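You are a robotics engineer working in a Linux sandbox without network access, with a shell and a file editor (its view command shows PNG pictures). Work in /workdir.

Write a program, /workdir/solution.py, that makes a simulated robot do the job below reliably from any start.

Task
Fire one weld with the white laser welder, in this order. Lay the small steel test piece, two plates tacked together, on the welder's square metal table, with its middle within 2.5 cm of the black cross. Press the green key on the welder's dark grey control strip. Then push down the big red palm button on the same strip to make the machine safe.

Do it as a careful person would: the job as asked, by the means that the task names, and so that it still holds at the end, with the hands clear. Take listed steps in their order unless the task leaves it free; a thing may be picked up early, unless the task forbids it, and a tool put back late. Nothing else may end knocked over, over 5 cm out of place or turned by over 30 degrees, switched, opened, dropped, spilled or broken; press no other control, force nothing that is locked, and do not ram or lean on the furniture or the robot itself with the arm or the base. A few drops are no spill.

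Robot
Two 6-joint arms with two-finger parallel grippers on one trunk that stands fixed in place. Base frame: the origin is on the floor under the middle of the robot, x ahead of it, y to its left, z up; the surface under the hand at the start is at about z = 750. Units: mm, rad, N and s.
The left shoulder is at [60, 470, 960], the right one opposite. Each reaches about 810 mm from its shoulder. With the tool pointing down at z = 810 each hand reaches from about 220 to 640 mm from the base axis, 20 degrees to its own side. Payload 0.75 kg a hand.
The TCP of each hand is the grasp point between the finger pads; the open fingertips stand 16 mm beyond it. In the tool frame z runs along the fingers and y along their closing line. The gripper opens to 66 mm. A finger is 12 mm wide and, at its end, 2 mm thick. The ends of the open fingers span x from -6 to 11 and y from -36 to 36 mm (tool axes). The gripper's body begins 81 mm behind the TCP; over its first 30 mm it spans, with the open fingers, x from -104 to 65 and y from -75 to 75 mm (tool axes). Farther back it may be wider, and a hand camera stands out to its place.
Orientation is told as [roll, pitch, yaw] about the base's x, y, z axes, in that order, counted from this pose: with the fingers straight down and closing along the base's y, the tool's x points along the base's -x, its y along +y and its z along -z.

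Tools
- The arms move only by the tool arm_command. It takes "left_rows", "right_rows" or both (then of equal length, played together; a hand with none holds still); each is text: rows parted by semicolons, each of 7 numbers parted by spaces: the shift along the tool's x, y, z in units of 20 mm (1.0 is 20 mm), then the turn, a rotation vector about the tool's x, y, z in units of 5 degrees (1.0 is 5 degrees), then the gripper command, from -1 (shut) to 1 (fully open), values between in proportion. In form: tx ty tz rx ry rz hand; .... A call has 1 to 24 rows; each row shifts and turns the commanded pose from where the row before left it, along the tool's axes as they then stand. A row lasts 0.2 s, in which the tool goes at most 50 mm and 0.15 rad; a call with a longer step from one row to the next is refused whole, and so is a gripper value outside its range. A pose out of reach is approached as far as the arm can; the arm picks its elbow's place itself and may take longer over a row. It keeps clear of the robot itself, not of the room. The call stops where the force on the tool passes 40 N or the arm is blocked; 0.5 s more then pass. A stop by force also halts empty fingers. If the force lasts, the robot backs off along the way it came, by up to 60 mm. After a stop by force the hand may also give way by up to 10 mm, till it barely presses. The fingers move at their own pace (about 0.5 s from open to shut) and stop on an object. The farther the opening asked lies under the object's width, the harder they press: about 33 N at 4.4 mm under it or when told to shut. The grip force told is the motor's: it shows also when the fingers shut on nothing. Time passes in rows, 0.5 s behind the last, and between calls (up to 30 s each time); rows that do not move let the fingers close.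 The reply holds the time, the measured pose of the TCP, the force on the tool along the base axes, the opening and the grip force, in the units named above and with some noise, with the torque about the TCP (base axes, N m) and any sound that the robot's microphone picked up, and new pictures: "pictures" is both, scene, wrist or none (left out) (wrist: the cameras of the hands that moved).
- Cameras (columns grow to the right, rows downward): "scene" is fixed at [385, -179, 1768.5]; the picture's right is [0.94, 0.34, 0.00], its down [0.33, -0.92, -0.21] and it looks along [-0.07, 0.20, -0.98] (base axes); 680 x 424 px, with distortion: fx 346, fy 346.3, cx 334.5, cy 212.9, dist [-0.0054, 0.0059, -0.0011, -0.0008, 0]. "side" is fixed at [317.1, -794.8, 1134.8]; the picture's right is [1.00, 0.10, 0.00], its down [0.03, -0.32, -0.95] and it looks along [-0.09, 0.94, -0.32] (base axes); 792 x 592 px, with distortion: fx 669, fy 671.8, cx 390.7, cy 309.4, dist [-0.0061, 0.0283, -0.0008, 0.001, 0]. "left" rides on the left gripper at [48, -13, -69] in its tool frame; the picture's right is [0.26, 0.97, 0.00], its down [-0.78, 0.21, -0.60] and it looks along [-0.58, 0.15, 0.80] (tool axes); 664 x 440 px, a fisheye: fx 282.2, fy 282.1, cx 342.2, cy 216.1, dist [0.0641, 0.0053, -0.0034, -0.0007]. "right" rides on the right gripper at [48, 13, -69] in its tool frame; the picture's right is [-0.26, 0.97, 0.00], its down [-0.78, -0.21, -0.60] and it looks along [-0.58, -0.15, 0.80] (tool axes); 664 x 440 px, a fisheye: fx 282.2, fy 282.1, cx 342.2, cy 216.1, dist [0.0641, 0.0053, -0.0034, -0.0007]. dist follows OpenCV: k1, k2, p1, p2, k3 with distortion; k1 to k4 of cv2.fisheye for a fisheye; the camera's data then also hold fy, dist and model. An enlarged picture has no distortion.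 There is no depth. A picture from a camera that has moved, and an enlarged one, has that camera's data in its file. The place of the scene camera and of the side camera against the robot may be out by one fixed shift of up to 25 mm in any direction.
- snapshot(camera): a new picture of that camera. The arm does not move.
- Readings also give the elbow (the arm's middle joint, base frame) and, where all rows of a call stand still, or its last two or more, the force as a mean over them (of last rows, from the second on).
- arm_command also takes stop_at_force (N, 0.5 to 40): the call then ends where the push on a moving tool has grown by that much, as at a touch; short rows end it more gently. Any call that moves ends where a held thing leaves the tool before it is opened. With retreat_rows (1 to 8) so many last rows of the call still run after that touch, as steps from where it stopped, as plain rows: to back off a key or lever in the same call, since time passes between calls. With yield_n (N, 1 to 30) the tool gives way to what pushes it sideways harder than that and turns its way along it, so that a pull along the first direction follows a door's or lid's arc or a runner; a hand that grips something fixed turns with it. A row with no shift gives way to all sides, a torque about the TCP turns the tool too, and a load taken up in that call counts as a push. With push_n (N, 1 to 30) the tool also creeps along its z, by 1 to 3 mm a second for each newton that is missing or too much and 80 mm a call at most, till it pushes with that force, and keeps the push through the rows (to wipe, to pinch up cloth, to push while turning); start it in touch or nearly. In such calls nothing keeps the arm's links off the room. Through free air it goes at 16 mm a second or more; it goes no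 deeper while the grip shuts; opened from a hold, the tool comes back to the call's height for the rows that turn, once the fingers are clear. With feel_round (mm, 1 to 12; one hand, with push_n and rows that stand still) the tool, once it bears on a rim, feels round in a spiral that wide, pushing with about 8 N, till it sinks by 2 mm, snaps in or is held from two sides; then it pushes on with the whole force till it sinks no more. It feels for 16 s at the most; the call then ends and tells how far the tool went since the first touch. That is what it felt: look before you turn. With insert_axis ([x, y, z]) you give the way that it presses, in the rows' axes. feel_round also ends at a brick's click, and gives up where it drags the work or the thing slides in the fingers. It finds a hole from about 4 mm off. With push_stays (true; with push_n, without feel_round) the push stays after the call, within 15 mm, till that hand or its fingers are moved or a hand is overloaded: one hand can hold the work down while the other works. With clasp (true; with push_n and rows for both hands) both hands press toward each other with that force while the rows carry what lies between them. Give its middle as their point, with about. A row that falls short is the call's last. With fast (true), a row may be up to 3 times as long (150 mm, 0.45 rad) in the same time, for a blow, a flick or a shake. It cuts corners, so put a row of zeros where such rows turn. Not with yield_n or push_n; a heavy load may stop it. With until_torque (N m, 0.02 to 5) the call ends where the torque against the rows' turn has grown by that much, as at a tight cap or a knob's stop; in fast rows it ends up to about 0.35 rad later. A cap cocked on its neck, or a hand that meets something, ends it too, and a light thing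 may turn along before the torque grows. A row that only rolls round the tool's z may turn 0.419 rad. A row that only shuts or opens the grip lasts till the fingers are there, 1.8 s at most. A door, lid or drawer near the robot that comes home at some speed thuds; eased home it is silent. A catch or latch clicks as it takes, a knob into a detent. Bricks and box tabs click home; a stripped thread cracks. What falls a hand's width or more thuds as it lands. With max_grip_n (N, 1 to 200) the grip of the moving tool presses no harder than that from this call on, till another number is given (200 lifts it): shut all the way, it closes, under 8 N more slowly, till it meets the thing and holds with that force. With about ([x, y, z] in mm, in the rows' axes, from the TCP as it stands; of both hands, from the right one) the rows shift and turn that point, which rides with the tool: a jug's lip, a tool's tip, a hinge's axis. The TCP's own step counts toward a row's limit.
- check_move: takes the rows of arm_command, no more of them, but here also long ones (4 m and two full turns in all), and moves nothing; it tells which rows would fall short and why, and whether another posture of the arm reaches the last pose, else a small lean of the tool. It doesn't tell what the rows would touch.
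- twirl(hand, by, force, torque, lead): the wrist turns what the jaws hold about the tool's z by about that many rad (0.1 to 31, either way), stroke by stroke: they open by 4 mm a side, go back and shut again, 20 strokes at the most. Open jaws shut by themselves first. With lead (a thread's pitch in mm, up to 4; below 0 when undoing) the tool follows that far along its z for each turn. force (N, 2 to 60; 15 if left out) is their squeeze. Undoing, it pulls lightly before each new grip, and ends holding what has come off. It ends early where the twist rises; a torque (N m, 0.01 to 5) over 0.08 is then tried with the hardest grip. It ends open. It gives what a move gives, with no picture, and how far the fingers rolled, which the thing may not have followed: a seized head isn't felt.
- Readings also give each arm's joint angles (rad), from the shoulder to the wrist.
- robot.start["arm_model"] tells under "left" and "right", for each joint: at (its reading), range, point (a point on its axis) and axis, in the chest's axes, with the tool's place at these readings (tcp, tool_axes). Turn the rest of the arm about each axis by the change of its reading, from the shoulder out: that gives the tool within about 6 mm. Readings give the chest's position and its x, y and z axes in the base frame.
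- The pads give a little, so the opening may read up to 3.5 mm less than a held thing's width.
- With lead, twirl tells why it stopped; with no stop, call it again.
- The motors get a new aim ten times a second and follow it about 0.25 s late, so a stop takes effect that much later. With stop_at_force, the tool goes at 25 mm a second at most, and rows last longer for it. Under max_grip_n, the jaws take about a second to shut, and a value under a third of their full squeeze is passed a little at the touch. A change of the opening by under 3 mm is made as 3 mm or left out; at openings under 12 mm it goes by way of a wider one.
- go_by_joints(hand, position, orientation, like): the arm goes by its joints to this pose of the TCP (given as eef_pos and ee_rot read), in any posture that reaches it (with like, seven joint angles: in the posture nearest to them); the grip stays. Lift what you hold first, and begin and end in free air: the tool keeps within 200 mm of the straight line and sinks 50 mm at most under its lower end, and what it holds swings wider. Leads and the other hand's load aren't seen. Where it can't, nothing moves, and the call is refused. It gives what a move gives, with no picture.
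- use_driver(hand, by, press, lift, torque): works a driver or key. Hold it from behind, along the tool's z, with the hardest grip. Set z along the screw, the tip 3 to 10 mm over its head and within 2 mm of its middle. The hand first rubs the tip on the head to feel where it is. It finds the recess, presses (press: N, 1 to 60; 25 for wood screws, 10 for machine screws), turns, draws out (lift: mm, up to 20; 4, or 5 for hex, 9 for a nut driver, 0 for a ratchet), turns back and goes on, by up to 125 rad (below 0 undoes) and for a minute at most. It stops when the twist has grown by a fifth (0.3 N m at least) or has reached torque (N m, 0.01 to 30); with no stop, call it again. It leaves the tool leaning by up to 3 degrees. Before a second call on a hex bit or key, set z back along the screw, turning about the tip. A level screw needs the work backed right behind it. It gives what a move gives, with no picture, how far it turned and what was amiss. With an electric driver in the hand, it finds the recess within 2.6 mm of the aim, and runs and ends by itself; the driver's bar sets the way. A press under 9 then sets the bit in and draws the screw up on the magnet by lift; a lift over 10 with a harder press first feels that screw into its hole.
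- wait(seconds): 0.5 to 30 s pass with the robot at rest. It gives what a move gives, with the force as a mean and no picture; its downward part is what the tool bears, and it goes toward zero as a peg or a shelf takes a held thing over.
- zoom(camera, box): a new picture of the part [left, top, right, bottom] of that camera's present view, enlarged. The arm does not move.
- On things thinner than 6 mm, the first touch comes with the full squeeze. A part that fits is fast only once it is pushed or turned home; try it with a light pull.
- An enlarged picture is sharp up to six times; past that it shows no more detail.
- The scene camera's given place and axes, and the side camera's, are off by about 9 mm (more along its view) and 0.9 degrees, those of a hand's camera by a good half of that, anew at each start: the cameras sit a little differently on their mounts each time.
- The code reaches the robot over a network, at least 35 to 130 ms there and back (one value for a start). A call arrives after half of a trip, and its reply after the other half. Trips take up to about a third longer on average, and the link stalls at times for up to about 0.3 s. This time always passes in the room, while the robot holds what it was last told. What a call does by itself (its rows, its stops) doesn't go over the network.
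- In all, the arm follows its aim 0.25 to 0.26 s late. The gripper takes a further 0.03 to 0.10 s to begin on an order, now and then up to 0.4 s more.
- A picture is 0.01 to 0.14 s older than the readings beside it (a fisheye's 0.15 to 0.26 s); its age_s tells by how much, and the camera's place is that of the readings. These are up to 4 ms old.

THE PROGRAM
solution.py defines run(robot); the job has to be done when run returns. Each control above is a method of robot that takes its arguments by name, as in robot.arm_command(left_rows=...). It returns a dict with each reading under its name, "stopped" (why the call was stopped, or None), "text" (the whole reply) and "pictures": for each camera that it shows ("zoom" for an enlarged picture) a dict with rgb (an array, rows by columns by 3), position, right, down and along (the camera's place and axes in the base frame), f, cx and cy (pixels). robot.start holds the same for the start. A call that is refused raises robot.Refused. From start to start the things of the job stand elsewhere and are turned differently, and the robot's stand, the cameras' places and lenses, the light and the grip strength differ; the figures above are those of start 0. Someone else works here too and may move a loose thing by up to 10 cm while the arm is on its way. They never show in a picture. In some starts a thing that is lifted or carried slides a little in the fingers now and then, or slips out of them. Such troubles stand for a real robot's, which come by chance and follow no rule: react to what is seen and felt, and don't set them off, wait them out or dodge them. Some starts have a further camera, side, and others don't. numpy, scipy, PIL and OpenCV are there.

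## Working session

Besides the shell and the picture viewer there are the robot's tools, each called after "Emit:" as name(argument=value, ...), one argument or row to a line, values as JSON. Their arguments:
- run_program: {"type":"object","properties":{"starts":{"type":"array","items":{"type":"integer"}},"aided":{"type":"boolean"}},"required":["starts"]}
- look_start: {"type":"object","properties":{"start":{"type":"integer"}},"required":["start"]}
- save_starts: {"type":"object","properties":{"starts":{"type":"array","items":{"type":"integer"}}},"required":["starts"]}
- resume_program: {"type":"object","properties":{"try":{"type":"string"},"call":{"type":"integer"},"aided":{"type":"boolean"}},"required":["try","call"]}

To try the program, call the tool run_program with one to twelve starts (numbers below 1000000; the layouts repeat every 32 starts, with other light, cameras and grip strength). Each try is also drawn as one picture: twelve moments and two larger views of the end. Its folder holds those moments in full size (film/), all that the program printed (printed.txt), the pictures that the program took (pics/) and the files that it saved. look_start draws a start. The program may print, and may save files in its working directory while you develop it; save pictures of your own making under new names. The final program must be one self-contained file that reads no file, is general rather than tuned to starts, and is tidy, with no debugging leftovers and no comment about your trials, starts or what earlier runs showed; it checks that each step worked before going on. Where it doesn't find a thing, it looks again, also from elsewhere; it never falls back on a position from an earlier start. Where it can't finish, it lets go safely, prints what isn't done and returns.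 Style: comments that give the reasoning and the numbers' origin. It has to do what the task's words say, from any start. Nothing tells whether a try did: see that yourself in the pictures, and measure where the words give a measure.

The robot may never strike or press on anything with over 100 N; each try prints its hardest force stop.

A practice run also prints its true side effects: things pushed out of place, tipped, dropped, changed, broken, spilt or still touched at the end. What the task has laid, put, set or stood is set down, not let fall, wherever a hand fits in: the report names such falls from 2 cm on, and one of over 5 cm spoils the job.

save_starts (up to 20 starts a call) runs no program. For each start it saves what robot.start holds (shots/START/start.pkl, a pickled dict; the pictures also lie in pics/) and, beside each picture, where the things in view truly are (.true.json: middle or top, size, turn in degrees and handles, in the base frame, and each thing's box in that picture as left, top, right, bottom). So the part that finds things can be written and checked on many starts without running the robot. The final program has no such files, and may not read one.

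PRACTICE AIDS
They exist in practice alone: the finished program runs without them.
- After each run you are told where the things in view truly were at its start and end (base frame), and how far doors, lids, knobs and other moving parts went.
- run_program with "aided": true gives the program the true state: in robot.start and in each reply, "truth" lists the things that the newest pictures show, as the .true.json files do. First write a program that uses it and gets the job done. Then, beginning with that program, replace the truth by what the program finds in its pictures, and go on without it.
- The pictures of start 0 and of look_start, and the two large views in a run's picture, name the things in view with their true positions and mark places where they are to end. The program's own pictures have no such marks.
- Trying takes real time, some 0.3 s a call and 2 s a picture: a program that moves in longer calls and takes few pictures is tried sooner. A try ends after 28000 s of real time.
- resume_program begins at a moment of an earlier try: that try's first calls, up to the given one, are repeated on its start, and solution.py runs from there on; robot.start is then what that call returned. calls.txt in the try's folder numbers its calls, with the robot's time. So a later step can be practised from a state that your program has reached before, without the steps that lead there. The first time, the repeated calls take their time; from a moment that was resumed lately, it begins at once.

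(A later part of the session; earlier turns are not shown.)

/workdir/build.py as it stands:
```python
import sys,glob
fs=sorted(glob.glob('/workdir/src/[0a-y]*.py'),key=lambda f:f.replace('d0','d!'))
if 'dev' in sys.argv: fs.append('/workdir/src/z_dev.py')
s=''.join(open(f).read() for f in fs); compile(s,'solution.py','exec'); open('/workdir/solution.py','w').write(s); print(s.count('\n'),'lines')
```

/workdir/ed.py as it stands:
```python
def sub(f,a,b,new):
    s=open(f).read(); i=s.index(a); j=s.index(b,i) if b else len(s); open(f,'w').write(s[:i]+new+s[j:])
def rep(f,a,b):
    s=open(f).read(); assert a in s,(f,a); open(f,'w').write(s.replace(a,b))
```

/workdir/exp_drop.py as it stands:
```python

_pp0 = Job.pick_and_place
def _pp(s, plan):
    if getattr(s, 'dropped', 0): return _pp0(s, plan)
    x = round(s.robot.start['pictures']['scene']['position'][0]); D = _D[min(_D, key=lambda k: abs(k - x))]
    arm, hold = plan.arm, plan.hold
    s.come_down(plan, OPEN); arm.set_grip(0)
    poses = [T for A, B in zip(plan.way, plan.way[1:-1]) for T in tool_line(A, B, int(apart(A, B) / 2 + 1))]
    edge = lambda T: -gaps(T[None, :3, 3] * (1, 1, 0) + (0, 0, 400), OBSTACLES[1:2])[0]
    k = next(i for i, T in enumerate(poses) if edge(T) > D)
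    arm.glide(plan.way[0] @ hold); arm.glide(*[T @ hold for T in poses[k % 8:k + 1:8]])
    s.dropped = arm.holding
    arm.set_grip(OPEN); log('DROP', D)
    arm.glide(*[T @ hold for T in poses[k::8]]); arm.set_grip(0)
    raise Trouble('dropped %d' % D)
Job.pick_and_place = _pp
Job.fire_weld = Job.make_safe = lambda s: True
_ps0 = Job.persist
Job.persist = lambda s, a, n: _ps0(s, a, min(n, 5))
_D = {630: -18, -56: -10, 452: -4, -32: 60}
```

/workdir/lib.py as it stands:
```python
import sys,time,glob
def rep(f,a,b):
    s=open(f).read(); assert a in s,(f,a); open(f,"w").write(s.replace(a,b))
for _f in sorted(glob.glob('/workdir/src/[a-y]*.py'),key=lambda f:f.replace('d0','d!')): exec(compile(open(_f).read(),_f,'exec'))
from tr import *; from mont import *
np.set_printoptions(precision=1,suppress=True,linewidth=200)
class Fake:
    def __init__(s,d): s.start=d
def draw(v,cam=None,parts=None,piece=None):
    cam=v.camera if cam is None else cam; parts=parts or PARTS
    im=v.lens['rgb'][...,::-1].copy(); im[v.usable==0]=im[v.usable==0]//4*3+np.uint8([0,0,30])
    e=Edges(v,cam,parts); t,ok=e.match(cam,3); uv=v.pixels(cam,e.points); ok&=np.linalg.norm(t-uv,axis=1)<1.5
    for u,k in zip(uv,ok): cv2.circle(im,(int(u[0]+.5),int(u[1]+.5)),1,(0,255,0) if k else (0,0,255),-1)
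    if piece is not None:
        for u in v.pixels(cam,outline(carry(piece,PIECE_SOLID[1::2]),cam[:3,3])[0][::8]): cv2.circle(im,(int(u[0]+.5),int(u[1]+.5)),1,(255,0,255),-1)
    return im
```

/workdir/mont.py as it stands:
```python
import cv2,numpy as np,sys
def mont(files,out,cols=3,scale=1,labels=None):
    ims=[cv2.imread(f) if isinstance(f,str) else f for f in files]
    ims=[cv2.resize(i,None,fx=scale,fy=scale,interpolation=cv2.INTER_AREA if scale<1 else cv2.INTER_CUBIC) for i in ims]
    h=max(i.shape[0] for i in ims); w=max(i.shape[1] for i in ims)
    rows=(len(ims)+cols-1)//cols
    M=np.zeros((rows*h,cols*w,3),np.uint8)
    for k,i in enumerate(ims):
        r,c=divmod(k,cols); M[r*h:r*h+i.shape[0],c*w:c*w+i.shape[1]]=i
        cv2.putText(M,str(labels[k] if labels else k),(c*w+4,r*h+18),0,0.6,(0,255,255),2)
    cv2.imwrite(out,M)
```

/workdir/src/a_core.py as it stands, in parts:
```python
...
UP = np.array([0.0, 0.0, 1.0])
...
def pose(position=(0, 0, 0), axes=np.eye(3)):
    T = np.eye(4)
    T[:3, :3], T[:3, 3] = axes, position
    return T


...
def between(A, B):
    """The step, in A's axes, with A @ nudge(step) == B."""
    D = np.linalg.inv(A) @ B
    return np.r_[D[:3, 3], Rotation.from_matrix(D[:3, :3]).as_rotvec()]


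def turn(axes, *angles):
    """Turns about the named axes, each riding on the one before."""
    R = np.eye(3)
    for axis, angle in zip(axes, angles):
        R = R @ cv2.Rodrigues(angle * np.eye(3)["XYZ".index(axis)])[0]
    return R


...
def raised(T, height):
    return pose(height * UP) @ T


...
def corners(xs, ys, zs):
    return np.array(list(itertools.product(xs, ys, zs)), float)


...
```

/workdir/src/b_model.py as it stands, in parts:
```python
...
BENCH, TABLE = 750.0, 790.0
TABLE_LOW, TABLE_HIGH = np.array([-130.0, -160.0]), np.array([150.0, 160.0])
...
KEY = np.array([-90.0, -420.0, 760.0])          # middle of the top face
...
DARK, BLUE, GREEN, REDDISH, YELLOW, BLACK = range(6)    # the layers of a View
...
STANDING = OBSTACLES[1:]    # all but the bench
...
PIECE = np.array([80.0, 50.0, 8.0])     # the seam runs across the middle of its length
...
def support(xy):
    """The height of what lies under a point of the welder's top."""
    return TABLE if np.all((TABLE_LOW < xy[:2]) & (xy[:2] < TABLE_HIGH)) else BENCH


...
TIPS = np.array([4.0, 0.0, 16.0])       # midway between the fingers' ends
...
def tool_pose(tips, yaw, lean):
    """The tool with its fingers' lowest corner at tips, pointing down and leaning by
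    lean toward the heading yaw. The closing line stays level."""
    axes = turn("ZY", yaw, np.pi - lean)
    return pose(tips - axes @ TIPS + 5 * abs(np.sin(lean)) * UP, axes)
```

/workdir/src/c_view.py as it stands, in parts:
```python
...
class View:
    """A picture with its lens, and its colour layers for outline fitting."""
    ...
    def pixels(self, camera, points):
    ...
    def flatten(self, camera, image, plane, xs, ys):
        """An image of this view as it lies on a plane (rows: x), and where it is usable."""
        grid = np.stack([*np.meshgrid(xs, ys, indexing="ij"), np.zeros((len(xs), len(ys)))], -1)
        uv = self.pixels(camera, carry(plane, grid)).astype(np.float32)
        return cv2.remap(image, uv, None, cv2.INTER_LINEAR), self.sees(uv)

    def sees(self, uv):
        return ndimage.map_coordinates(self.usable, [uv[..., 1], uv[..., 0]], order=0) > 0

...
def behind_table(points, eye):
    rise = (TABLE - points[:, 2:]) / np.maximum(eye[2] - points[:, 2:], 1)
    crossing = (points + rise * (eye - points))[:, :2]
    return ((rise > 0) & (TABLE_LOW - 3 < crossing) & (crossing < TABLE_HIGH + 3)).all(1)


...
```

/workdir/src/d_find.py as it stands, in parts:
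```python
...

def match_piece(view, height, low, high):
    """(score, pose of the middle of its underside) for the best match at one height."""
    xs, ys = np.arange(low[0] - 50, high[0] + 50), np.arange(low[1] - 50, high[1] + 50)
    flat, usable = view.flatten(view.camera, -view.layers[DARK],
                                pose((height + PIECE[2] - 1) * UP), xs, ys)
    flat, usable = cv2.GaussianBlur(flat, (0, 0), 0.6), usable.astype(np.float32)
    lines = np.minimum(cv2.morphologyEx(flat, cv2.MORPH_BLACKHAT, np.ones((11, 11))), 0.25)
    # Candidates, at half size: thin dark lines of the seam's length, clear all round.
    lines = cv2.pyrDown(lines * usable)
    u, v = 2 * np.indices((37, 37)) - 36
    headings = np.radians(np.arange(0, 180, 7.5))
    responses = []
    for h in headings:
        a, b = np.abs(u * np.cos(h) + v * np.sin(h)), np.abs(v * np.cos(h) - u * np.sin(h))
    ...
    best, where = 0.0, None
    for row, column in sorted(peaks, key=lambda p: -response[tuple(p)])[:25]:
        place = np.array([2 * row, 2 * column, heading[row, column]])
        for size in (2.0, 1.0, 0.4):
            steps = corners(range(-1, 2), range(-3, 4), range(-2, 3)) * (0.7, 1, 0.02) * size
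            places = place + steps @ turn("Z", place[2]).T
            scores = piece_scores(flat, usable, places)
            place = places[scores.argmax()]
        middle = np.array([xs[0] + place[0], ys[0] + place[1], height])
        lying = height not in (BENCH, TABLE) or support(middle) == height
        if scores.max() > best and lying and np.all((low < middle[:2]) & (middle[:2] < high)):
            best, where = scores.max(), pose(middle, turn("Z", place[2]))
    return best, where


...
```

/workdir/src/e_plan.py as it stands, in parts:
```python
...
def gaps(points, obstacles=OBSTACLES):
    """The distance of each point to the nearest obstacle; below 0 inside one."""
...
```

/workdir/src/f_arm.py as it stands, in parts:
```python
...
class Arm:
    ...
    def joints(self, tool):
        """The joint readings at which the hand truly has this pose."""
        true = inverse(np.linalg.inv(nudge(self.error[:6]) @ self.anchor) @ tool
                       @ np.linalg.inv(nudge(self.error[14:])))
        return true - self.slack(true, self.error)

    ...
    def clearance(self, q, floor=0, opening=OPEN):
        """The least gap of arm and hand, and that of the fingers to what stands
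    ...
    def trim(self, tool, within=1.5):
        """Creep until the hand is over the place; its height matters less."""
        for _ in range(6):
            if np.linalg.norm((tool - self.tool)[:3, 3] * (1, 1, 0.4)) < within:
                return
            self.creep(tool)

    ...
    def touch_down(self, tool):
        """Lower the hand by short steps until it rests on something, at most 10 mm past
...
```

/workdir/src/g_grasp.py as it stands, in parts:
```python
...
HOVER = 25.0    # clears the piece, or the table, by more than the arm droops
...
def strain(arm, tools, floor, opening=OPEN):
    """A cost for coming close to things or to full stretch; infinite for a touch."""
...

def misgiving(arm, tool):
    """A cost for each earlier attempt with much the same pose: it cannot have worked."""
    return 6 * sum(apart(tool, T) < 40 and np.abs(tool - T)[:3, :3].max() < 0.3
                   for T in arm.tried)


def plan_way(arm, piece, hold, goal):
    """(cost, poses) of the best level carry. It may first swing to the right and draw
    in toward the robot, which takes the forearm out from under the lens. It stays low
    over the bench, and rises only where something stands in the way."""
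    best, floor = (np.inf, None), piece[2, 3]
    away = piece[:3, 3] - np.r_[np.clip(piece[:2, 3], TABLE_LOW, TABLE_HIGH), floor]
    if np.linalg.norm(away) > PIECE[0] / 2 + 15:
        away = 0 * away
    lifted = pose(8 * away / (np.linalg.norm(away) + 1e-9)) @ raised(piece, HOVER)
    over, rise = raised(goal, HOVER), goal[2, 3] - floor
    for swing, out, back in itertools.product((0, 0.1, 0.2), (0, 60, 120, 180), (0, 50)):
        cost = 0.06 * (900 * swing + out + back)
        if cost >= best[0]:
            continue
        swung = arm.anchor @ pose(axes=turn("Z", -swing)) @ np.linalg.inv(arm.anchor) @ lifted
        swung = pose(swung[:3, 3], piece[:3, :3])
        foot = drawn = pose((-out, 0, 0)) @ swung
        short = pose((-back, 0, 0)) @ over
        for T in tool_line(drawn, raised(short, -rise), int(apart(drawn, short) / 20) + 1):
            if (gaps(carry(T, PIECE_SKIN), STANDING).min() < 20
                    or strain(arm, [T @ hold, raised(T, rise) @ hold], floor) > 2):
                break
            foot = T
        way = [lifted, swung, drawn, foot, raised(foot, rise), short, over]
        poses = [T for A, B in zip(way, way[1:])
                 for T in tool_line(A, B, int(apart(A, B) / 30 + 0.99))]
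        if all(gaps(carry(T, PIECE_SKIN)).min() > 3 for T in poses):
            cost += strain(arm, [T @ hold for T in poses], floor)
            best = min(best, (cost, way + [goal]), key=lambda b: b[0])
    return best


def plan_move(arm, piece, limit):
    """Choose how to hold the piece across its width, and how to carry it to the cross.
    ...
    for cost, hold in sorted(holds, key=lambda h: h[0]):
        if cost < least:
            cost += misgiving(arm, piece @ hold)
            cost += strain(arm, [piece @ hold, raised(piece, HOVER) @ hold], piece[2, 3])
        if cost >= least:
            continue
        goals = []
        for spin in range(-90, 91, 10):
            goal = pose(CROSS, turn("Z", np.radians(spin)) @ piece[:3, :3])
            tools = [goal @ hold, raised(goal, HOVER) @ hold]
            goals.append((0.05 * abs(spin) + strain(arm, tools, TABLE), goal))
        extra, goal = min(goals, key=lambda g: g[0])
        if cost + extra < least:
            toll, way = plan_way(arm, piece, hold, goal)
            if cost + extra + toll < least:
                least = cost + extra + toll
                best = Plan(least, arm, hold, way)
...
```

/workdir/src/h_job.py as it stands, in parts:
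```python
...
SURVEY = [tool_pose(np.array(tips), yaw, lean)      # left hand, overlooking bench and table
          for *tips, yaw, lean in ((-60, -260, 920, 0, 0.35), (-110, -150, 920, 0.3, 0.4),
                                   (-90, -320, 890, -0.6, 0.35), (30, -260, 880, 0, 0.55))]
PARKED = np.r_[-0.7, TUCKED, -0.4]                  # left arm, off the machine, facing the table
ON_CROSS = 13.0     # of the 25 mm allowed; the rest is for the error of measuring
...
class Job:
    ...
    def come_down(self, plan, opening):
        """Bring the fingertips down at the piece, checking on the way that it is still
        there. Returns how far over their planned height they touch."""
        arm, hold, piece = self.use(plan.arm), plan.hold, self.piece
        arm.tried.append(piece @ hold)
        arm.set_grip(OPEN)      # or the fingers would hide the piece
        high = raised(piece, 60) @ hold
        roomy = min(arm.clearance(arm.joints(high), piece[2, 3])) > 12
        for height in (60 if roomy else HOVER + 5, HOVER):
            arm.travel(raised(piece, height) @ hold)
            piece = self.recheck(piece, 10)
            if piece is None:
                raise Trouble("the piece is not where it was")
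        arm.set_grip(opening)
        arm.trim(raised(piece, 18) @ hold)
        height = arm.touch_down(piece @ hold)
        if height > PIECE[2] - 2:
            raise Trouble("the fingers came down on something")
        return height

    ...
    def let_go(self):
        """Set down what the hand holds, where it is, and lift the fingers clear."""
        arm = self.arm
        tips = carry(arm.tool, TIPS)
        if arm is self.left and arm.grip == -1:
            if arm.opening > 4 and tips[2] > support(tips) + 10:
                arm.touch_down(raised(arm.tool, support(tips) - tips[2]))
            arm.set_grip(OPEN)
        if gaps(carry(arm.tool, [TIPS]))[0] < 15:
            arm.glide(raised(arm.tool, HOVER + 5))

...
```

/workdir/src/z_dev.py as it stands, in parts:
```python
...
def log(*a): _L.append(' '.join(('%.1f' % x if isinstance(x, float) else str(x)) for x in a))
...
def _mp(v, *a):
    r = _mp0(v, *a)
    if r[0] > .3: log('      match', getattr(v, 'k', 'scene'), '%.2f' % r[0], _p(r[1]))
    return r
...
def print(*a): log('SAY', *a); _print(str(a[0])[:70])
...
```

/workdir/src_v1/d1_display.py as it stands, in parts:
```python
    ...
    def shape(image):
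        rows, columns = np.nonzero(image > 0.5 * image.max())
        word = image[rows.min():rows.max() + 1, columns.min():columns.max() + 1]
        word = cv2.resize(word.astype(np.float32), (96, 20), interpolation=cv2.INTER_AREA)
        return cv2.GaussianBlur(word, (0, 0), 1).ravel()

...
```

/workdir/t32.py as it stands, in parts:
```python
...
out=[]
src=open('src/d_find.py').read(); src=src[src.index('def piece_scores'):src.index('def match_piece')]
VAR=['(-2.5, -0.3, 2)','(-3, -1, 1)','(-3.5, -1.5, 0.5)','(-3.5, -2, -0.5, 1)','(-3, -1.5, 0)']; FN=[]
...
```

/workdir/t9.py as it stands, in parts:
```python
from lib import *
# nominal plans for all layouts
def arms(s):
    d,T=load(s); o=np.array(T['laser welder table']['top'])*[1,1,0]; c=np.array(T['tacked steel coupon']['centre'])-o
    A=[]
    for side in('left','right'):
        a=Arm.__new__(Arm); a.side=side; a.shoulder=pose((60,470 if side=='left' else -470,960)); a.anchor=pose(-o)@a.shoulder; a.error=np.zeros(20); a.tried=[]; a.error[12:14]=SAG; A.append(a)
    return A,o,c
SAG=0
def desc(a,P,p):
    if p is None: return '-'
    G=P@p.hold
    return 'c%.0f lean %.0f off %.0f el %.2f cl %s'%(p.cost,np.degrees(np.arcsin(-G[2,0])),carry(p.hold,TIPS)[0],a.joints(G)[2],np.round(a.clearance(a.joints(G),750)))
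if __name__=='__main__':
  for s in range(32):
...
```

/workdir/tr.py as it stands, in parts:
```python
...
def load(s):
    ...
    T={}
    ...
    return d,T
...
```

Emit:
run_program(
  starts=[7,17,18],
  aided=true,
)

```text
start 7: the program ran to its end; ended at 175 s after 69 calls; force stops 0; side effects: none; picture: runs/023_start7/film.png
truly, at the start (base frame, mm): tacked steel coupon middle [456.0, 132.0, 754.0], turned -90.0 degrees; laser welder table top [470.0, 350.0, 790.0], turned -90.0 degrees; laser welder weld key middle [380.0, -70.0, 756.0], slid to -0.0 (shut 0.0, open 4.0); laser welder emergency stop middle [380.0, -350.0, 774.0], slid to 0.0 (shut 0.0, open 8.0); laser welder main switch middle [380.0, 50.0, 761.0], turned to 90.0 degrees (shut 0.0, open 90.0)
truly, at the end (base frame, mm): tacked steel coupon middle [387.0, 153.0, 775.0], turned -44.0 degrees; laser welder table top [470.0, 350.0, 790.0], turned -90.0 degrees; laser welder weld key middle [380.0, -70.0, 756.0], slid to -0.0 (shut 0.0, open 4.0); laser welder emergency stop middle [380.0, -350.0, 774.0], slid to 0.0 (shut 0.0, open 8.0); scanner turntable power switch middle [337.0, -642.0, 742.0], turned to -0.0 degrees (shut 0.0, open 50.0); laser welder main switch middle [380.0, 50.0, 761.0], turned to 90.0 degrees (shut 0.0, open 90.0)
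truly, parts that move: laser welder weld key slides from 0 (shut) to 4 (open) mm: -0 at the start, -0 to -0 on the way, -0 at the end; laser welder emergency stop slides from 0 (shut) to 8 (open) mm: 0 at the start, 0 to 0 on the way, 0 at the end; laser welder main switch turns from 0 (shut) to 90 (open) degrees: 90 at the start, 90 to 90 on the way, 90 at the end; scanner turntable power switch turns from 0 (shut) to 50 (open) degrees: -0 at the start, -0 to -0 on the way, -0 at the end
Trying again: dropped -18
Trying again: the piece is not where it was
Trying again: the piece is not where it was
Trying again: the piece is not where it was
Trying again: the piece is not where it was
Not done: lay the piece on the cross, fire the weld, push the red butt

start 17: the program ran to its end; ended at 108 s after 55 calls; force stops 0; side effects: none; picture: runs/023_start17/film.png
truly, at the start (base frame, mm): tacked steel coupon middle [429.0, 141.0, 754.0], turned -90.0 degrees; laser welder table top [370.0, 350.0, 790.0], turned -90.0 degrees; laser welder weld key middle [280.0, -70.0, 756.0], slid to -0.0 (shut 0.0, open 4.0); laser welder emergency stop middle [280.0, -350.0, 774.0], slid to 0.0 (shut 0.0, open 8.0); laser welder main switch middle [280.0, 50.0, 761.0], turned to 90.0 degrees (shut 0.0, open 90.0)
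truly, at the end (base frame, mm): tacked steel coupon middle [372.0, 350.0, 794.0], turned 65.0 degrees; laser welder table top [370.0, 350.0, 790.0], turned -90.0 degrees; laser welder weld key middle [280.0, -70.0, 756.0], slid to -0.0 (shut 0.0, open 4.0); laser welder emergency stop middle [280.0, -350.0, 774.0], slid to 0.0 (shut 0.0, open 8.0); laser welder main switch middle [280.0, 50.0, 761.0], turned to 90.0 degrees (shut 0.0, open 90.0); scanner turntable power switch middle [237.0, -642.0, 742.0], turned to -0.0 degrees (shut 0.0, open 50.0); scanner turntable platter middle [370.0, -730.0, 782.0], turned to 0.0 degrees (shut 0.0, open 360.0)
truly, parts that move: laser welder weld key slides from 0 (shut) to 4 (open) mm: -0 at the start, -0 to -0 on the way, -0 at the end; laser welder emergency stop slides from 0 (shut) to 8 (open) mm: 0 at the start, 0 to 0 on the way, 0 at the end; laser welder main switch turns from 0 (shut) to 90 (open) degrees: 90 at the start, 90 to 90 on the way, 90 at the end; scanner turntable power switch turns from 0 (shut) to 50 (open) degrees: -0 at the start, -0 to -0 on the way, -0 at the end; scanner turntable platter turns from 0 (shut) to 360 (open) degrees: 0 at the start, 0 to 0 on the way, 0 at the end
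Trying again: dropped -10
Done: the piece lies on the cross, one weld is fired, the machine is s

start 18: the program ran to its end; ended at 208 s after 85 calls; force stops 0; side effects: none; picture: runs/023_start18/film.png
truly, at the start (base frame, mm): tacked steel coupon middle [413.0, 108.0, 754.0], turned -90.0 degrees; laser welder table top [520.0, 350.0, 790.0], turned -90.0 degrees; laser welder weld key middle [430.0, -70.0, 756.0], slid to -0.0 (shut 0.0, open 4.0); laser welder emergency stop middle [430.0, -350.0, 774.0], slid to 0.0 (shut 0.0, open 8.0); laser welder main switch middle [430.0, 50.0, 761.0], turned to 90.0 degrees (shut 0.0, open 90.0)
truly, at the end (base frame, mm): tacked steel coupon middle [441.0, 154.0, 774.0], turned -90.0 degrees; laser welder table top [520.0, 350.0, 790.0], turned -90.0 degrees; laser welder weld key middle [430.0, -70.0, 756.0], slid to -0.0 (shut 0.0, open 4.0); laser welder emergency stop middle [430.0, -350.0, 774.0], slid to 0.0 (shut 0.0, open 8.0); scanner turntable power switch middle [387.0, -642.0, 742.0], turned to -0.0 degrees (shut 0.0, open 50.0); laser welder main switch middle [430.0, 50.0, 761.0], turned to 90.0 degrees (shut 0.0, open 90.0); scanner turntable platter middle [520.0, -730.0, 782.0], turned to 0.0 degrees (shut 0.0, open 360.0)
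truly, parts that move: laser welder weld key slides from 0 (shut) to 4 (open) mm: -0 at the start, -0 to -0 on the way, -0 at the end; laser welder emergency stop slides from 0 (shut) to 8 (open) mm: 0 at the start, 0 to 0 on the way, 0 at the end; laser welder main switch turns from 0 (shut) to 90 (open) degrees: 90 at the start, 90 to 90 on the way, 90 at the end; scanner turntable power switch turns from 0 (shut) to 50 (open) degrees: -0 at the start, -0 to -0 on the way, -0 at the end; scanner turntable platter turns from 0 (shut) to 360 (open) degrees: 0 at the start, 0 to 0 on the way, 0 at the end
Trying again: dropped -4
Trying again: the piece is not to be seen
Trying again: the piece is not to be seen
Trying again: the piece is not to be seen
Trying again: the piece is not to be seen
Not done: lay the piece on the cross, fire the weld, push the red butt
```

```bash
cd /workdir && for s in 7 17 18; do echo == $s; sed -n '/DROP/,$p' runs/023_start$s/log.txt | grep "PLAN\|SLIDE\|TRUTH\|match" | sed "s/\[('weld.*//; s/  */ /g" | uniq | awk '!seen[$0]++' | cut -c1-100 | head -9; done; python3 - <<'E'
from mont import *
mont(['runs/023_start7/look06.jpg','runs/023_start7/look08.jpg','runs/023_start17/look08.jpg','runs/023_start18/look08.jpg','runs/023_start18/look10.jpg','runs/023_start18/look12.jpg'],'v/m.png',3,.72)
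E
```

```text
== 7
 TRUTH [ -83. -197. 775.] -44.0 
 match scene 0.68 (([ -89.4, -193.4, 750. ]), 136.6)
 PLAN left cost 12.3 lean -28.0 z [-0.3 0.3 -0.9] off -10.0 spin -40.0 via [ 0. -0.] el 0.97 [43. 9.
 match 8 0.39 (([ -81.5, -192. , 750. ]), 128.9)
 match 9 0.33 (([ -86. , -194.5, 750. ]), 139.6)
 match 11 0.34 (([ -86.2, -195.2, 750. ]), 138.4)
 match 13 0.48 (([ -77.5, -188.7, 750. ]), 125.7)
 match scene 0.33 (([ -83.4, -209.6, 750. ]), 4.4)
 match scene 0.68 (([ -89.1, -193.1, 750. ]), 136.1)
== 17
 match scene 0.60 (([ 25.5, -236.6, 750. ]), 64.1)
 PLAN left cost 4.2 lean -28.0 z [ 0.2 0.4 -0.9] off 0.0 spin -0.0 via [-0. 0.] el 1.13 [49. 40.]
 match 8 0.75 (([ 26.3, -237.1, 750. ]), 63.8)
 match 9 0.67 (([ 25.1, -237.3, 750. ]), 62.9)
 TRUTH [ 7. 1. 816.] 64.0 
 match 10 0.50 (([ 3.7, -0.4, 813.7]), 62.9)
 TRUTH [ 2. 0. 794.] 65.0 
 match 11 0.74 (([ 1.9, 1.5, 790. ]), 64.7)
== 18
 TRUTH [ -79. -196. 774.] -90.0 
 match 6 0.31 (([ 14.6, -43.9, 790. ]), 9.8)
 match 8 0.44 (([ -75. , -191.1, 750. ]), 86.1)
 match scene 0.34 (([ -84.1, -264.3, 750. ]), 1.8)
 match scene 0.31 (([ -82. , -159.6, 790. ]), 177.7)
 match 10 0.33 (([ 242. , -557.7, 750. ]), 53.6)
 match scene 0.31 (([-131. , -23.4, 750. ]), 115.9)
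 match 12 0.43 (([ -67. , -187.7, 750. ]), 85.6)
 match scene 0.34 (([-143.8, -314.7, 750. ]), 149.8)
```

View /workdir/v/m.png

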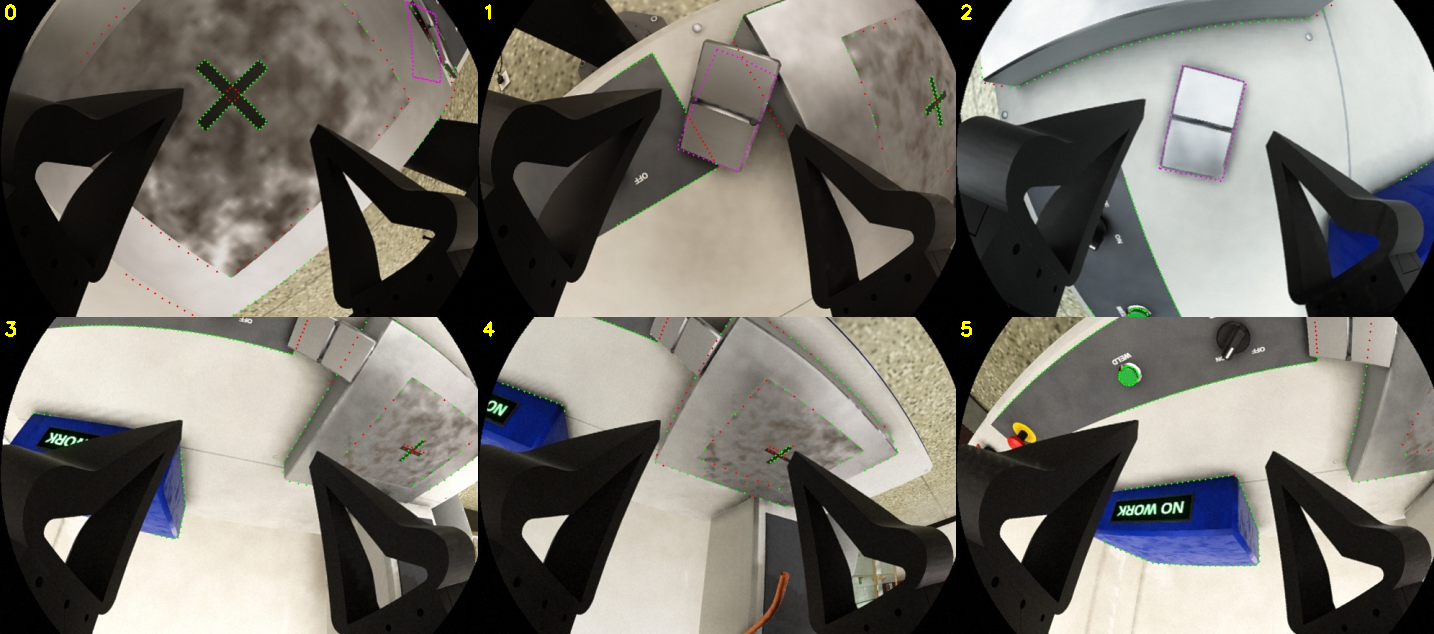

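```bash
cd /workdir && export OMP_NUM_THREADS=1 && cp -r src src_v2 && python3 - <<'E'
from ed import *
f='src/d_find.py'
sub(f,"def match_piece(","    flat, usable = cv2.GaussianBlur(flat",'''def match_piece(view, plane, within):
    """(score, pose of the middle of its underside) for the best match that lies on a
    plane, within some millimetres of the plane's origin in x and y."""
    xs, ys = (np.arange(-half - 50, half + 50) for half in np.broadcast_to(within, 2))
    flat, usable = view.flatten(view.camera, -view.layers[DARK],
                                plane @ pose((PIECE[2] - 1) * UP), xs, ys)
''')
sub(f,"        middle = np.array([xs[0] + place[0]",None,'''        middle = np.array([xs[0] + place[0], ys[0] + place[1], 0])
        if scores.max() > best and np.all(np.abs(middle[:2]) < within):
            spin = (place[2] + np.pi / 2) % np.pi - np.pi / 2       # its ends look alike
            best, where = scores.max(), plane @ pose(middle, turn("Z", spin))
    return best, where


def sightings(view):
    """(score, pose) of the best match on the bench, on the table, and leaning from the
    one to the other, as it may after a slip."""
    for middle, within in (((80, -200, BENCH), (250, 440)), ((10, 0, TABLE), (140, 160))):
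        score, piece = match_piece(view, pose(middle), within)
        if score and support(piece[:, 3]) == middle[2]:
            yield score, piece
    step = TABLE - BENCH
    score, piece = match_piece(view, pose((10, TABLE_LOW[1] - 32, BENCH + step / 2)), (160, 22))
    if score:
        tilt = -np.sign(piece[1, 0]) * np.arcsin(step / PIECE[0])
        yield match_piece(view, piece @ pose(axes=turn("Y", tilt)), 12)


def find_piece(views):
    """The piece's pose, or None. In full view it scores 0.5 to 0.85, other things less.
    One view can mistake its height; the pose that most views bear out is taken."""
    found = [piece for view in views for score, piece in sightings(view) if score > 0.48]
    return max(found, key=lambda piece: sum(match_piece(view, piece, 8)[0] ** 2 for view in views),
               default=None)


def confirm_piece(view, piece, within=10):
    """The piece's pose if it is about where it is thought to be, else None. A lower
    score will do here, for the fingers or the picture's border may cut it."""
    score, seen = match_piece(view, piece, within)
    return seen if score > 0.36 and abs(between(piece, seen)[5]) < 0.02 * within else None


''')
f='src/g_grasp.py'
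rep(f,"def misgiving(",'''def levelled(piece):
    return pose(piece[:3, 3], turn("Z", np.arctan2(piece[1, 0], piece[0, 0])))


def bad_ground(piece):
    """Whether a slip here would drop the piece on the key, or off the bench."""
    return np.linalg.norm(piece[:2, 3] - KEY[:2]) < 50 or piece[0, 3] < TABLE_LOW[0]


def misgiving(''')
rep(f,"@ raised(piece, HOVER)\n    over,","@ raised(levelled(piece), HOVER)\n    over,")
rep(f,"swung = pose(swung[:3, 3], piece[:3, :3])","swung = pose(swung[:3, 3], lifted[:3, :3])")
rep(f,"cost += strain(arm, [T @ hold for T in poses], floor)","cost += strain(arm, [T @ hold for T in poses], floor) + 3 * sum(map(bad_ground, poses))")
rep(f,"np.radians(spin)) @ piece[:3, :3])","np.radians(spin)) @ levelled(piece)[:3, :3])")
f='src/h_job.py'
rep(f,"        height = arm.touch_down(piece @ hold)\n",'''        if piece[2, 3] not in (BENCH, TABLE):       # it leans, with air under its middle
            arm.trim(raised(piece, -2) @ hold)
            return 0
        height = arm.touch_down(piece @ hold)
''')
rep(f,"[TIPS]))[0] < 15:","[TIPS]))[0] < HOVER - 3:")
rep('src/z_dev.py',"if r[0] > .3: log(","if r[0] > .3 and not np.all(np.equal(a[1], 8)): log(")
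E
cat > t33.py <<'E'
from t9 import *
for run,s,ks in (('023_start7',7,[(6,7),(8,),(9,),(11,12),(13,14)]),('023_start18',18,[(8,9),(12,13)]),('022_start18',18,[(6,7),(11,12)]),('022_start7',7,[(6,7),(8,),(2,3)]),('021_start215',215,[(2,3)])):
    V=pickle.load(open('runs/%s/views.pkl'%run,'rb'))
    for kk in ks:
        vs=[]
        for k in kk:
            v=View(V[k][0]); v.camera,v.usable=V[k][1:3]; vs.append(v)
        t=time.time(); P=find_piece(vs); t=time.time()-t
        print(run,kk,[['%.2f@%.0f'%(sc,p[2,3]) for sc,p in sightings(v) if sc] for v in vs],P if P is None else (P[:3,3],P[:3,0]*100),'%.1fs'%t)
        if P is not None and P[2,3] not in (750,790) and kk==ks[0]:
            (L,R),o,c=arms(s); p=plan_move(L,P,np.inf); print('   ',desc(L,P,p))
E
python3 t33.py
```

```text
023_start7 (6, 7) [['0.28@790', '0.23@774'], ['0.68@750', '0.28@790', '0.71@772']] (array([ -85.9, -194.5,  772. ]), array([ 61.5, -60.9, -50. ])) 5.8s
    c34 lean -6 off 0 el 1.51 cl [71.  3.]
023_start7 (8,) [['0.39@750', '0.28@790', '0.62@772']] (array([ -85.5, -193.6,  771.8]), array([ 61.7, -60.8, -50. ])) 1.8s
023_start7 (9,) [['0.33@750', '0.21@790', '0.55@772']] (array([ -85.5, -194.1,  771.8]), array([ 62.6, -59.9, -50. ])) 1.5s
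023_start7 (11, 12) [['0.34@750', '0.21@790', '0.54@772'], ['0.26@750', '0.26@790', '0.30@771']] (array([ -85.4, -194.2,  771.9]), array([ 62.3, -60.2, -50. ])) 5.5s
023_start7 (13, 14) [['0.48@750', '0.25@790', '0.57@772'], ['0.33@750', '0.25@790', '0.25@772']] (array([ -83.3, -193. ,  771.9]), array([ 60. , -62.6, -49.8])) 5.2s
023_start18 (8, 9) [['0.44@750', '0.23@790', '0.69@771'], ['0.34@750', '0.31@790']] (array([ -80.3, -194.5,  771. ]), array([ 0.4, 86.6, 50. ])) 3.2s
    c8 lean 6 off 0 el 1.37 cl [76. 26.]
023_start18 (12, 13) [['0.43@750', '0.20@790', '0.56@772'], ['0.34@750', '0.27@790']] (array([ -79. , -193.8,  771.8]), array([ 3.5, 86.6, 49.9])) 2.9s
022_start18 (6, 7) [['0.36@750', '0.39@790'], ['0.43@790', '0.34@772']] None 4.0s
022_start18 (11, 12) [['0.60@790', '0.06@771'], ['0.71@790', '0.24@772']] (array([-34.4, -82.4, 790. ]), array([10. , 99.5,  0. ])) 5.6s
022_start7 (6, 7) [['0.26@790', '0.09@772'], ['0.85@750', '0.31@790', '0.23@771']] (array([ -50.4, -226.4,  750. ]), array([ 25.1, -96.8,   0. ])) 4.6s
022_start7 (8,) [['0.80@750', '0.17@790', '0.34@772']] (array([ -50.4, -226.9,  750. ]), array([ 27.4, -96.2,   0. ])) 2.6s
022_start7 (2, 3) [['0.72@750', '0.25@772'], ['0.83@750', '0.25@790', '0.21@772']] (array([ -13.6, -217.3,  750. ]), array([   1.2, -100. ,    0. ])) 5.9s
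021_start215 (2, 3) [['0.81@750', '0.28@790', '0.24@772'], ['0.66@750', '0.25@790', '0.37@773']] (array([  -0.6, -217.7,  750. ]), array([  0.4, 100. ,   0. ])) 7.7s
```

```bash
cd /workdir && export OMP_NUM_THREADS=1 && cat > t34.py <<'E'
from t9 import *
A={}
for s in range(32):
    (L,R),o,c=arms(s); A.setdefault(tuple(o[:2]),[L,[]])[1].append(c[:2])
V=pickle.load(open('runs/023_start18/views.pkl','rb')); lens,cam,us,pc,st=V[8]; v=View(lens); v.usable=us; mount=st[1]
G=np.array([(x,y,support(np.array([x,y]))+7) for x in range(-135,260,15) for y in range(-480,60,15)],float)
G=G[gaps(G+[0,0,1],STANDING[1:])>25]; G=G[(G[:,2]>790)|(gaps(G,STANDING[:1])>25)]
C=G[:,None]+corners((-30,0,30),(-42,0,42),[0])
def cover(T):
    cam=T@mount; ok=v.sees(v.pixels(cam,C)).all(1); d=cam[:3,3]-G; n=np.linalg.norm(d,axis=1)
    ok&=~behind_table(C.reshape(-1,3),cam[:3,3]).reshape(C.shape[:2]).any(1)|(gaps(G,STANDING[:1])<46)&(cam[1,3]<-160)
    return ok&(d[:,2]/n>.55)&(n<450)
W=np.array([sum((np.linalg.norm(G[:,:2]-c,axis=1)<105)*(G[:,2]<790)+.5*((G[:,2]>790)&(G[:,0]<60)) for c in cs) for L,cs in A.values()])
def feas(T): return np.array([min(L.clearance(L.joints(T)))>20 and L.joints(T)[2]>.85 for L,cs in A.values()])
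def total(S): 
    n=sum(np.outer(feas(T),cover(T)) for T in S); return (W*(n>0)).sum()/W.sum(),(W*(n>1)).sum()/W.sum(),np.round((W*(n>0)).sum(1)/W.sum(1)*100)
print(list(A)); print('now',total(SURVEY),[feas(T).sum() for T in SURVEY])
K=[]
for p in itertools.product(range(-190,61,30),range(-330,-119,35),(880,930,980),(-.9,-.6,-.3,0,.3,.6),(-.4,-.2,0,.2,.4)):
    T=tool_pose(np.array(p[:3]),*p[3:]); c=cover(T)
    if (W*c).sum()/W.sum()>.15:
        f=feas(T)
        if f.sum()>=6: K.append((p,np.outer(f,c),f.sum()))
S=[K[0]]*4
val=lambda n:(W*(1-.2**n)).sum()
for it in range(12):
    rest=sum(k[1].astype(int) for j,k in enumerate(S) if j!=it%4); S[it%4]=max(K,key=lambda k:val(rest+k[1]))
print([(k[0],k[2],round((W*k[1]).sum()/W.sum(),2)) for k in S],total([tool_pose(np.array(k[0][:3]),*k[0][3:]) for k in S]))
E
timeout 570 python3 t34.py | sed 's/np.float64//g; s/np.int64//g'
```

```text
[((470.0), (350.0)), ((420.0), (350.0)), ((420.0), (400.0)), ((370.0), (300.0)), ((370.0), (400.0)), ((420.0), (300.0)), ((370.0), (350.0)), ((520.0), (350.0)), ((470.0), (300.0))]
now ((0.8243305989784863), (0.548831450239901), array([81., 82., 85., 84., 84., 86., 88., 58., 61.])) [(9), (9), (9), (9)]
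[((-100, -225, 980, 0, 0.4), (9), (0.8)), ((-160, -295, 980, -0.6, 0), (8), (0.54)), ((-70, -225, 980, -0.3, 0.2), (9), (0.7)), ((-100, -225, 930, -0.3, -0.2), (9), (0.52))] ((0.9904039622349482), (0.9492338647268225), array([100.,  98., 100., 100., 100.,  99., 100., 100.,  99.]))
```

```bash
cd /workdir && export OMP_NUM_THREADS=1 && python3 - <<'E'
from ed import *
sub('src/h_job.py',"          for *tips, yaw, lean in ((-60","PARKED =",'''          for *tips, yaw, lean in ((-100, -225, 980, 0, 0.4), (-100, -225, 930, -0.3, -0.2),
                                   (-160, -295, 980, -0.6, 0), (-70, -225, 980, -0.3, 0.2),
                                   (30, -260, 880, 0, 0.55))]
''')
from t9 import *
for s in (0,3,5,10,18,29):
    (L,R),o,c=arms(s); print(o[:2],[(round(min(L.clearance(L.joints(T)))),*np.round(L.joints(T)[[2,4]],2).tolist()) for T in SURVEY])
E
python3 build.py dev && cat exp_drop.py >> solution.py
```

```text
[470. 350.] [(92, 1.56, 1.17), (47, 1.16, 1.6), (94, 1.12, 1.55), (65, 1.35, 1.29), (86, 1.3, 0.91)]
[420. 400.] [(92, 1.85, 1.12), (46, 1.56, 1.45), (110, 1.5, 1.42), (64, 1.68, 1.2), (77, 1.68, 0.78)]
[370. 300.] [(92, 1.55, 1.27), (21, 1.31, 1.52), (93, 1.1, 1.56), (48, 1.44, 1.3), (62, 1.4, 0.99)]
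[370. 400.] [(92, 1.93, 1.16), (36, 1.71, 1.4), (114, 1.6, 1.4), (59, 1.81, 1.19), (66, 1.82, 0.79)]
[520. 350.] [(92, 1.42, 1.18), (55, 0.88, 1.73), (87, 0.91, 1.64), (67, 1.15, 1.36), (81, 1.07, 0.97)]
[470. 300.] [(92, 1.35, 1.25), (43, 0.88, 1.72), (83, 0.77, 1.7), (61, 1.13, 1.38), (80, 1.04, 1.04)]
1382 lines
```

Emit:
run_program(
  starts=[7,18],
  aided=true,
)

```text
start 7: the program ran to its end; ended at 159 s after 81 calls; force stops 0; side effects: none; picture: runs/024_start7/film.png
truly, at the start (base frame, mm): tacked steel coupon middle [456.0, 132.0, 754.0], turned -90.0 degrees; laser welder table top [470.0, 350.0, 790.0], turned -90.0 degrees; laser welder weld key middle [380.0, -70.0, 756.0], slid to -0.0 (shut 0.0, open 4.0); laser welder emergency stop middle [380.0, -350.0, 774.0], slid to 0.0 (shut 0.0, open 8.0); laser welder main switch middle [380.0, 50.0, 761.0], turned to 90.0 degrees (shut 0.0, open 90.0)
truly, at the end (base frame, mm): tacked steel coupon middle [470.0, 350.0, 794.0], turned -130.0 degrees; laser welder table top [470.0, 350.0, 790.0], turned -90.0 degrees; laser welder weld key middle [380.0, -70.0, 756.0], slid to -0.0 (shut 0.0, open 4.0); laser welder emergency stop middle [380.0, -350.0, 774.0], slid to 0.0 (shut 0.0, open 8.0); scanner turntable power switch middle [337.0, -642.0, 742.0], turned to -0.0 degrees (shut 0.0, open 50.0); laser welder main switch middle [380.0, 50.0, 761.0], turned to 90.0 degrees (shut 0.0, open 90.0)
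truly, parts that move: laser welder weld key slides from 0 (shut) to 4 (open) mm: -0 at the start, -0 to -0 on the way, -0 at the end; laser welder emergency stop slides from 0 (shut) to 8 (open) mm: 0 at the start, 0 to 0 on the way, 0 at the end; laser welder main switch turns from 0 (shut) to 90 (open) degrees: 90 at the start, 90 to 90 on the way, 90 at the end; scanner turntable power switch turns from 0 (shut) to 50 (open) degrees: -0 at the start, -0 to -0 on the way, -0 at the end
Trying again: stopped in row 8 (left hand): the held thing left the to
Trying again: dropped -18
Done: the piece lies on the cross, one weld is fired, the machine is s

start 18: the program ran to its end; ended at 155 s after 69 calls; force stops 0; side effects: none; picture: runs/024_start18/film.png
truly, at the start (base frame, mm): tacked steel coupon middle [413.0, 108.0, 754.0], turned -90.0 degrees; laser welder table top [520.0, 350.0, 790.0], turned -90.0 degrees; laser welder weld key middle [430.0, -70.0, 756.0], slid to -0.0 (shut 0.0, open 4.0); laser welder emergency stop middle [430.0, -350.0, 774.0], slid to 0.0 (shut 0.0, open 8.0); laser welder main switch middle [430.0, 50.0, 761.0], turned to 90.0 degrees (shut 0.0, open 90.0)
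truly, at the end (base frame, mm): tacked steel coupon middle [520.0, 352.0, 794.0], turned 115.0 degrees; laser welder table top [520.0, 350.0, 790.0], turned -90.0 degrees; laser welder weld key middle [430.0, -70.0, 756.0], slid to -0.0 (shut 0.0, open 4.0); laser welder emergency stop middle [430.0, -350.0, 774.0], slid to 0.0 (shut 0.0, open 8.0); scanner turntable power switch middle [387.0, -642.0, 742.0], turned to -0.0 degrees (shut 0.0, open 50.0); laser welder main switch middle [430.0, 50.0, 761.0], turned to 90.0 degrees (shut 0.0, open 90.0); scanner turntable platter middle [520.0, -730.0, 782.0], turned to 0.0 degrees (shut 0.0, open 360.0)
truly, parts that move: laser welder weld key slides from 0 (shut) to 4 (open) mm: -0 at the start, -0 to -0 on the way, -0 at the end; laser welder emergency stop slides from 0 (shut) to 8 (open) mm: 0 at the start, 0 to 0 on the way, 0 at the end; laser welder main switch turns from 0 (shut) to 90 (open) degrees: 90 at the start, 90 to 90 on the way, 90 at the end; scanner turntable power switch turns from 0 (shut) to 50 (open) degrees: -0 at the start, -0 to -0 on the way, -0 at the end; scanner turntable platter turns from 0 (shut) to 360 (open) degrees: 0 at the start, 0 to 0 on the way, 0 at the end
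Trying again: dropped -4
Trying again: the piece is not where it was
Done: the piece lies on the cross, one weld is fired, the machine is s
```

```bash
cd /workdir && for s in 7 18; do echo == $s; sed -n '/DROP/,$p' runs/024_start$s/log.txt | grep "PLAN\|SLIDE\|TRUTH\|PIECE\|TOUCH\|SAY\|LOOK" | sed "s/\[('weld.*//; s/  */ /g; s/\(LOOK [0-9]* [A-Za-z]*\).*/\1/" | awk '!seen[$0]++' | cut -c1-100 | tr '\n' ';'; echo; done; python3 - <<'E'
from mont import *
import glob
a=sorted(glob.glob('runs/024_start18/look*.jpg')); b=sorted(glob.glob('runs/023_start17/look*.jpg'))
mont([cv2.imread(f)[:300,170:500] for f in (a[5],a[-3],b[5],b[-3])],'v/m.png',4,1)
E
```

```text
== 7
SAY Trying again: dropped -18; TRUTH [ -17. -205. 754.] -91.0 ; LOOK 10 True; PIECE (([ -17.4, -204.7, 750. ]), 89.3); PLAN left cost 16.5 lean -24.0 z [ 0. 0.4 -0.9] off 0.0 spin -40.0 via [-60. 0.] el 0.86 [51. 36.]; LOOK 12 True; LOOK 13 True; TOUCH 3.3 miss [ 1.2 -0.5] [ 0.3 -0.6 -0.4]; TRUTH [ 3. -1. 814.] -130.0 ; LOOK 14 True; TOUCH 1.7 miss [-0.6 0.1] [ 0.3 0. -0.8]; TRUTH [ 0. 0. 794.] -130.0 ; LOOK 15 True;SAY Done: the piece lies on the cross, one weld is fired, the machine is stopped.;
== 18
SAY Trying again: dropped -4; TRUTH [ -91. -218. 754.] 77.0 ; LOOK 6 True; PIECE (([ -91. , -216.2, 750. ]), 76.8); PLAN left cost 10.2 lean -28.0 z [ 0.1 0.5 -0.9] off 0.0 spin 0.0 via [0. 0.] el 1.00 [44. 22.]; LOOK 8 True; LOOK 9 True;SAY Trying again: the piece is not where it was; LOOK 11 True; PIECE None; LOOK 13 True; PIECE (([ -25., -224., 750.]), 75.7); PLAN left cost 20.0 lean -24.0 z [-0.1 -0.4 -0.9] off 0.0 spin 40.0 via [-60. 0.] el 1.25 [22. 5.]; LOOK 15 True; LOOK 16 True; TOUCH 0.2 miss [-0. 0.3] [-0.1 -0.4 1.2]; TRUTH [ 4. -1. 821.] 117.0 ; LOOK 17 True; TOUCH 1.0 miss [0. 1.3] [-0.1 -0.5 1.8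]; TRUTH [ 0. 2. 794.] 115.0 ; LOOK 18 True;SAY Done: the piece lies on the cross, one weld is fired, the machine is stopped.;
```

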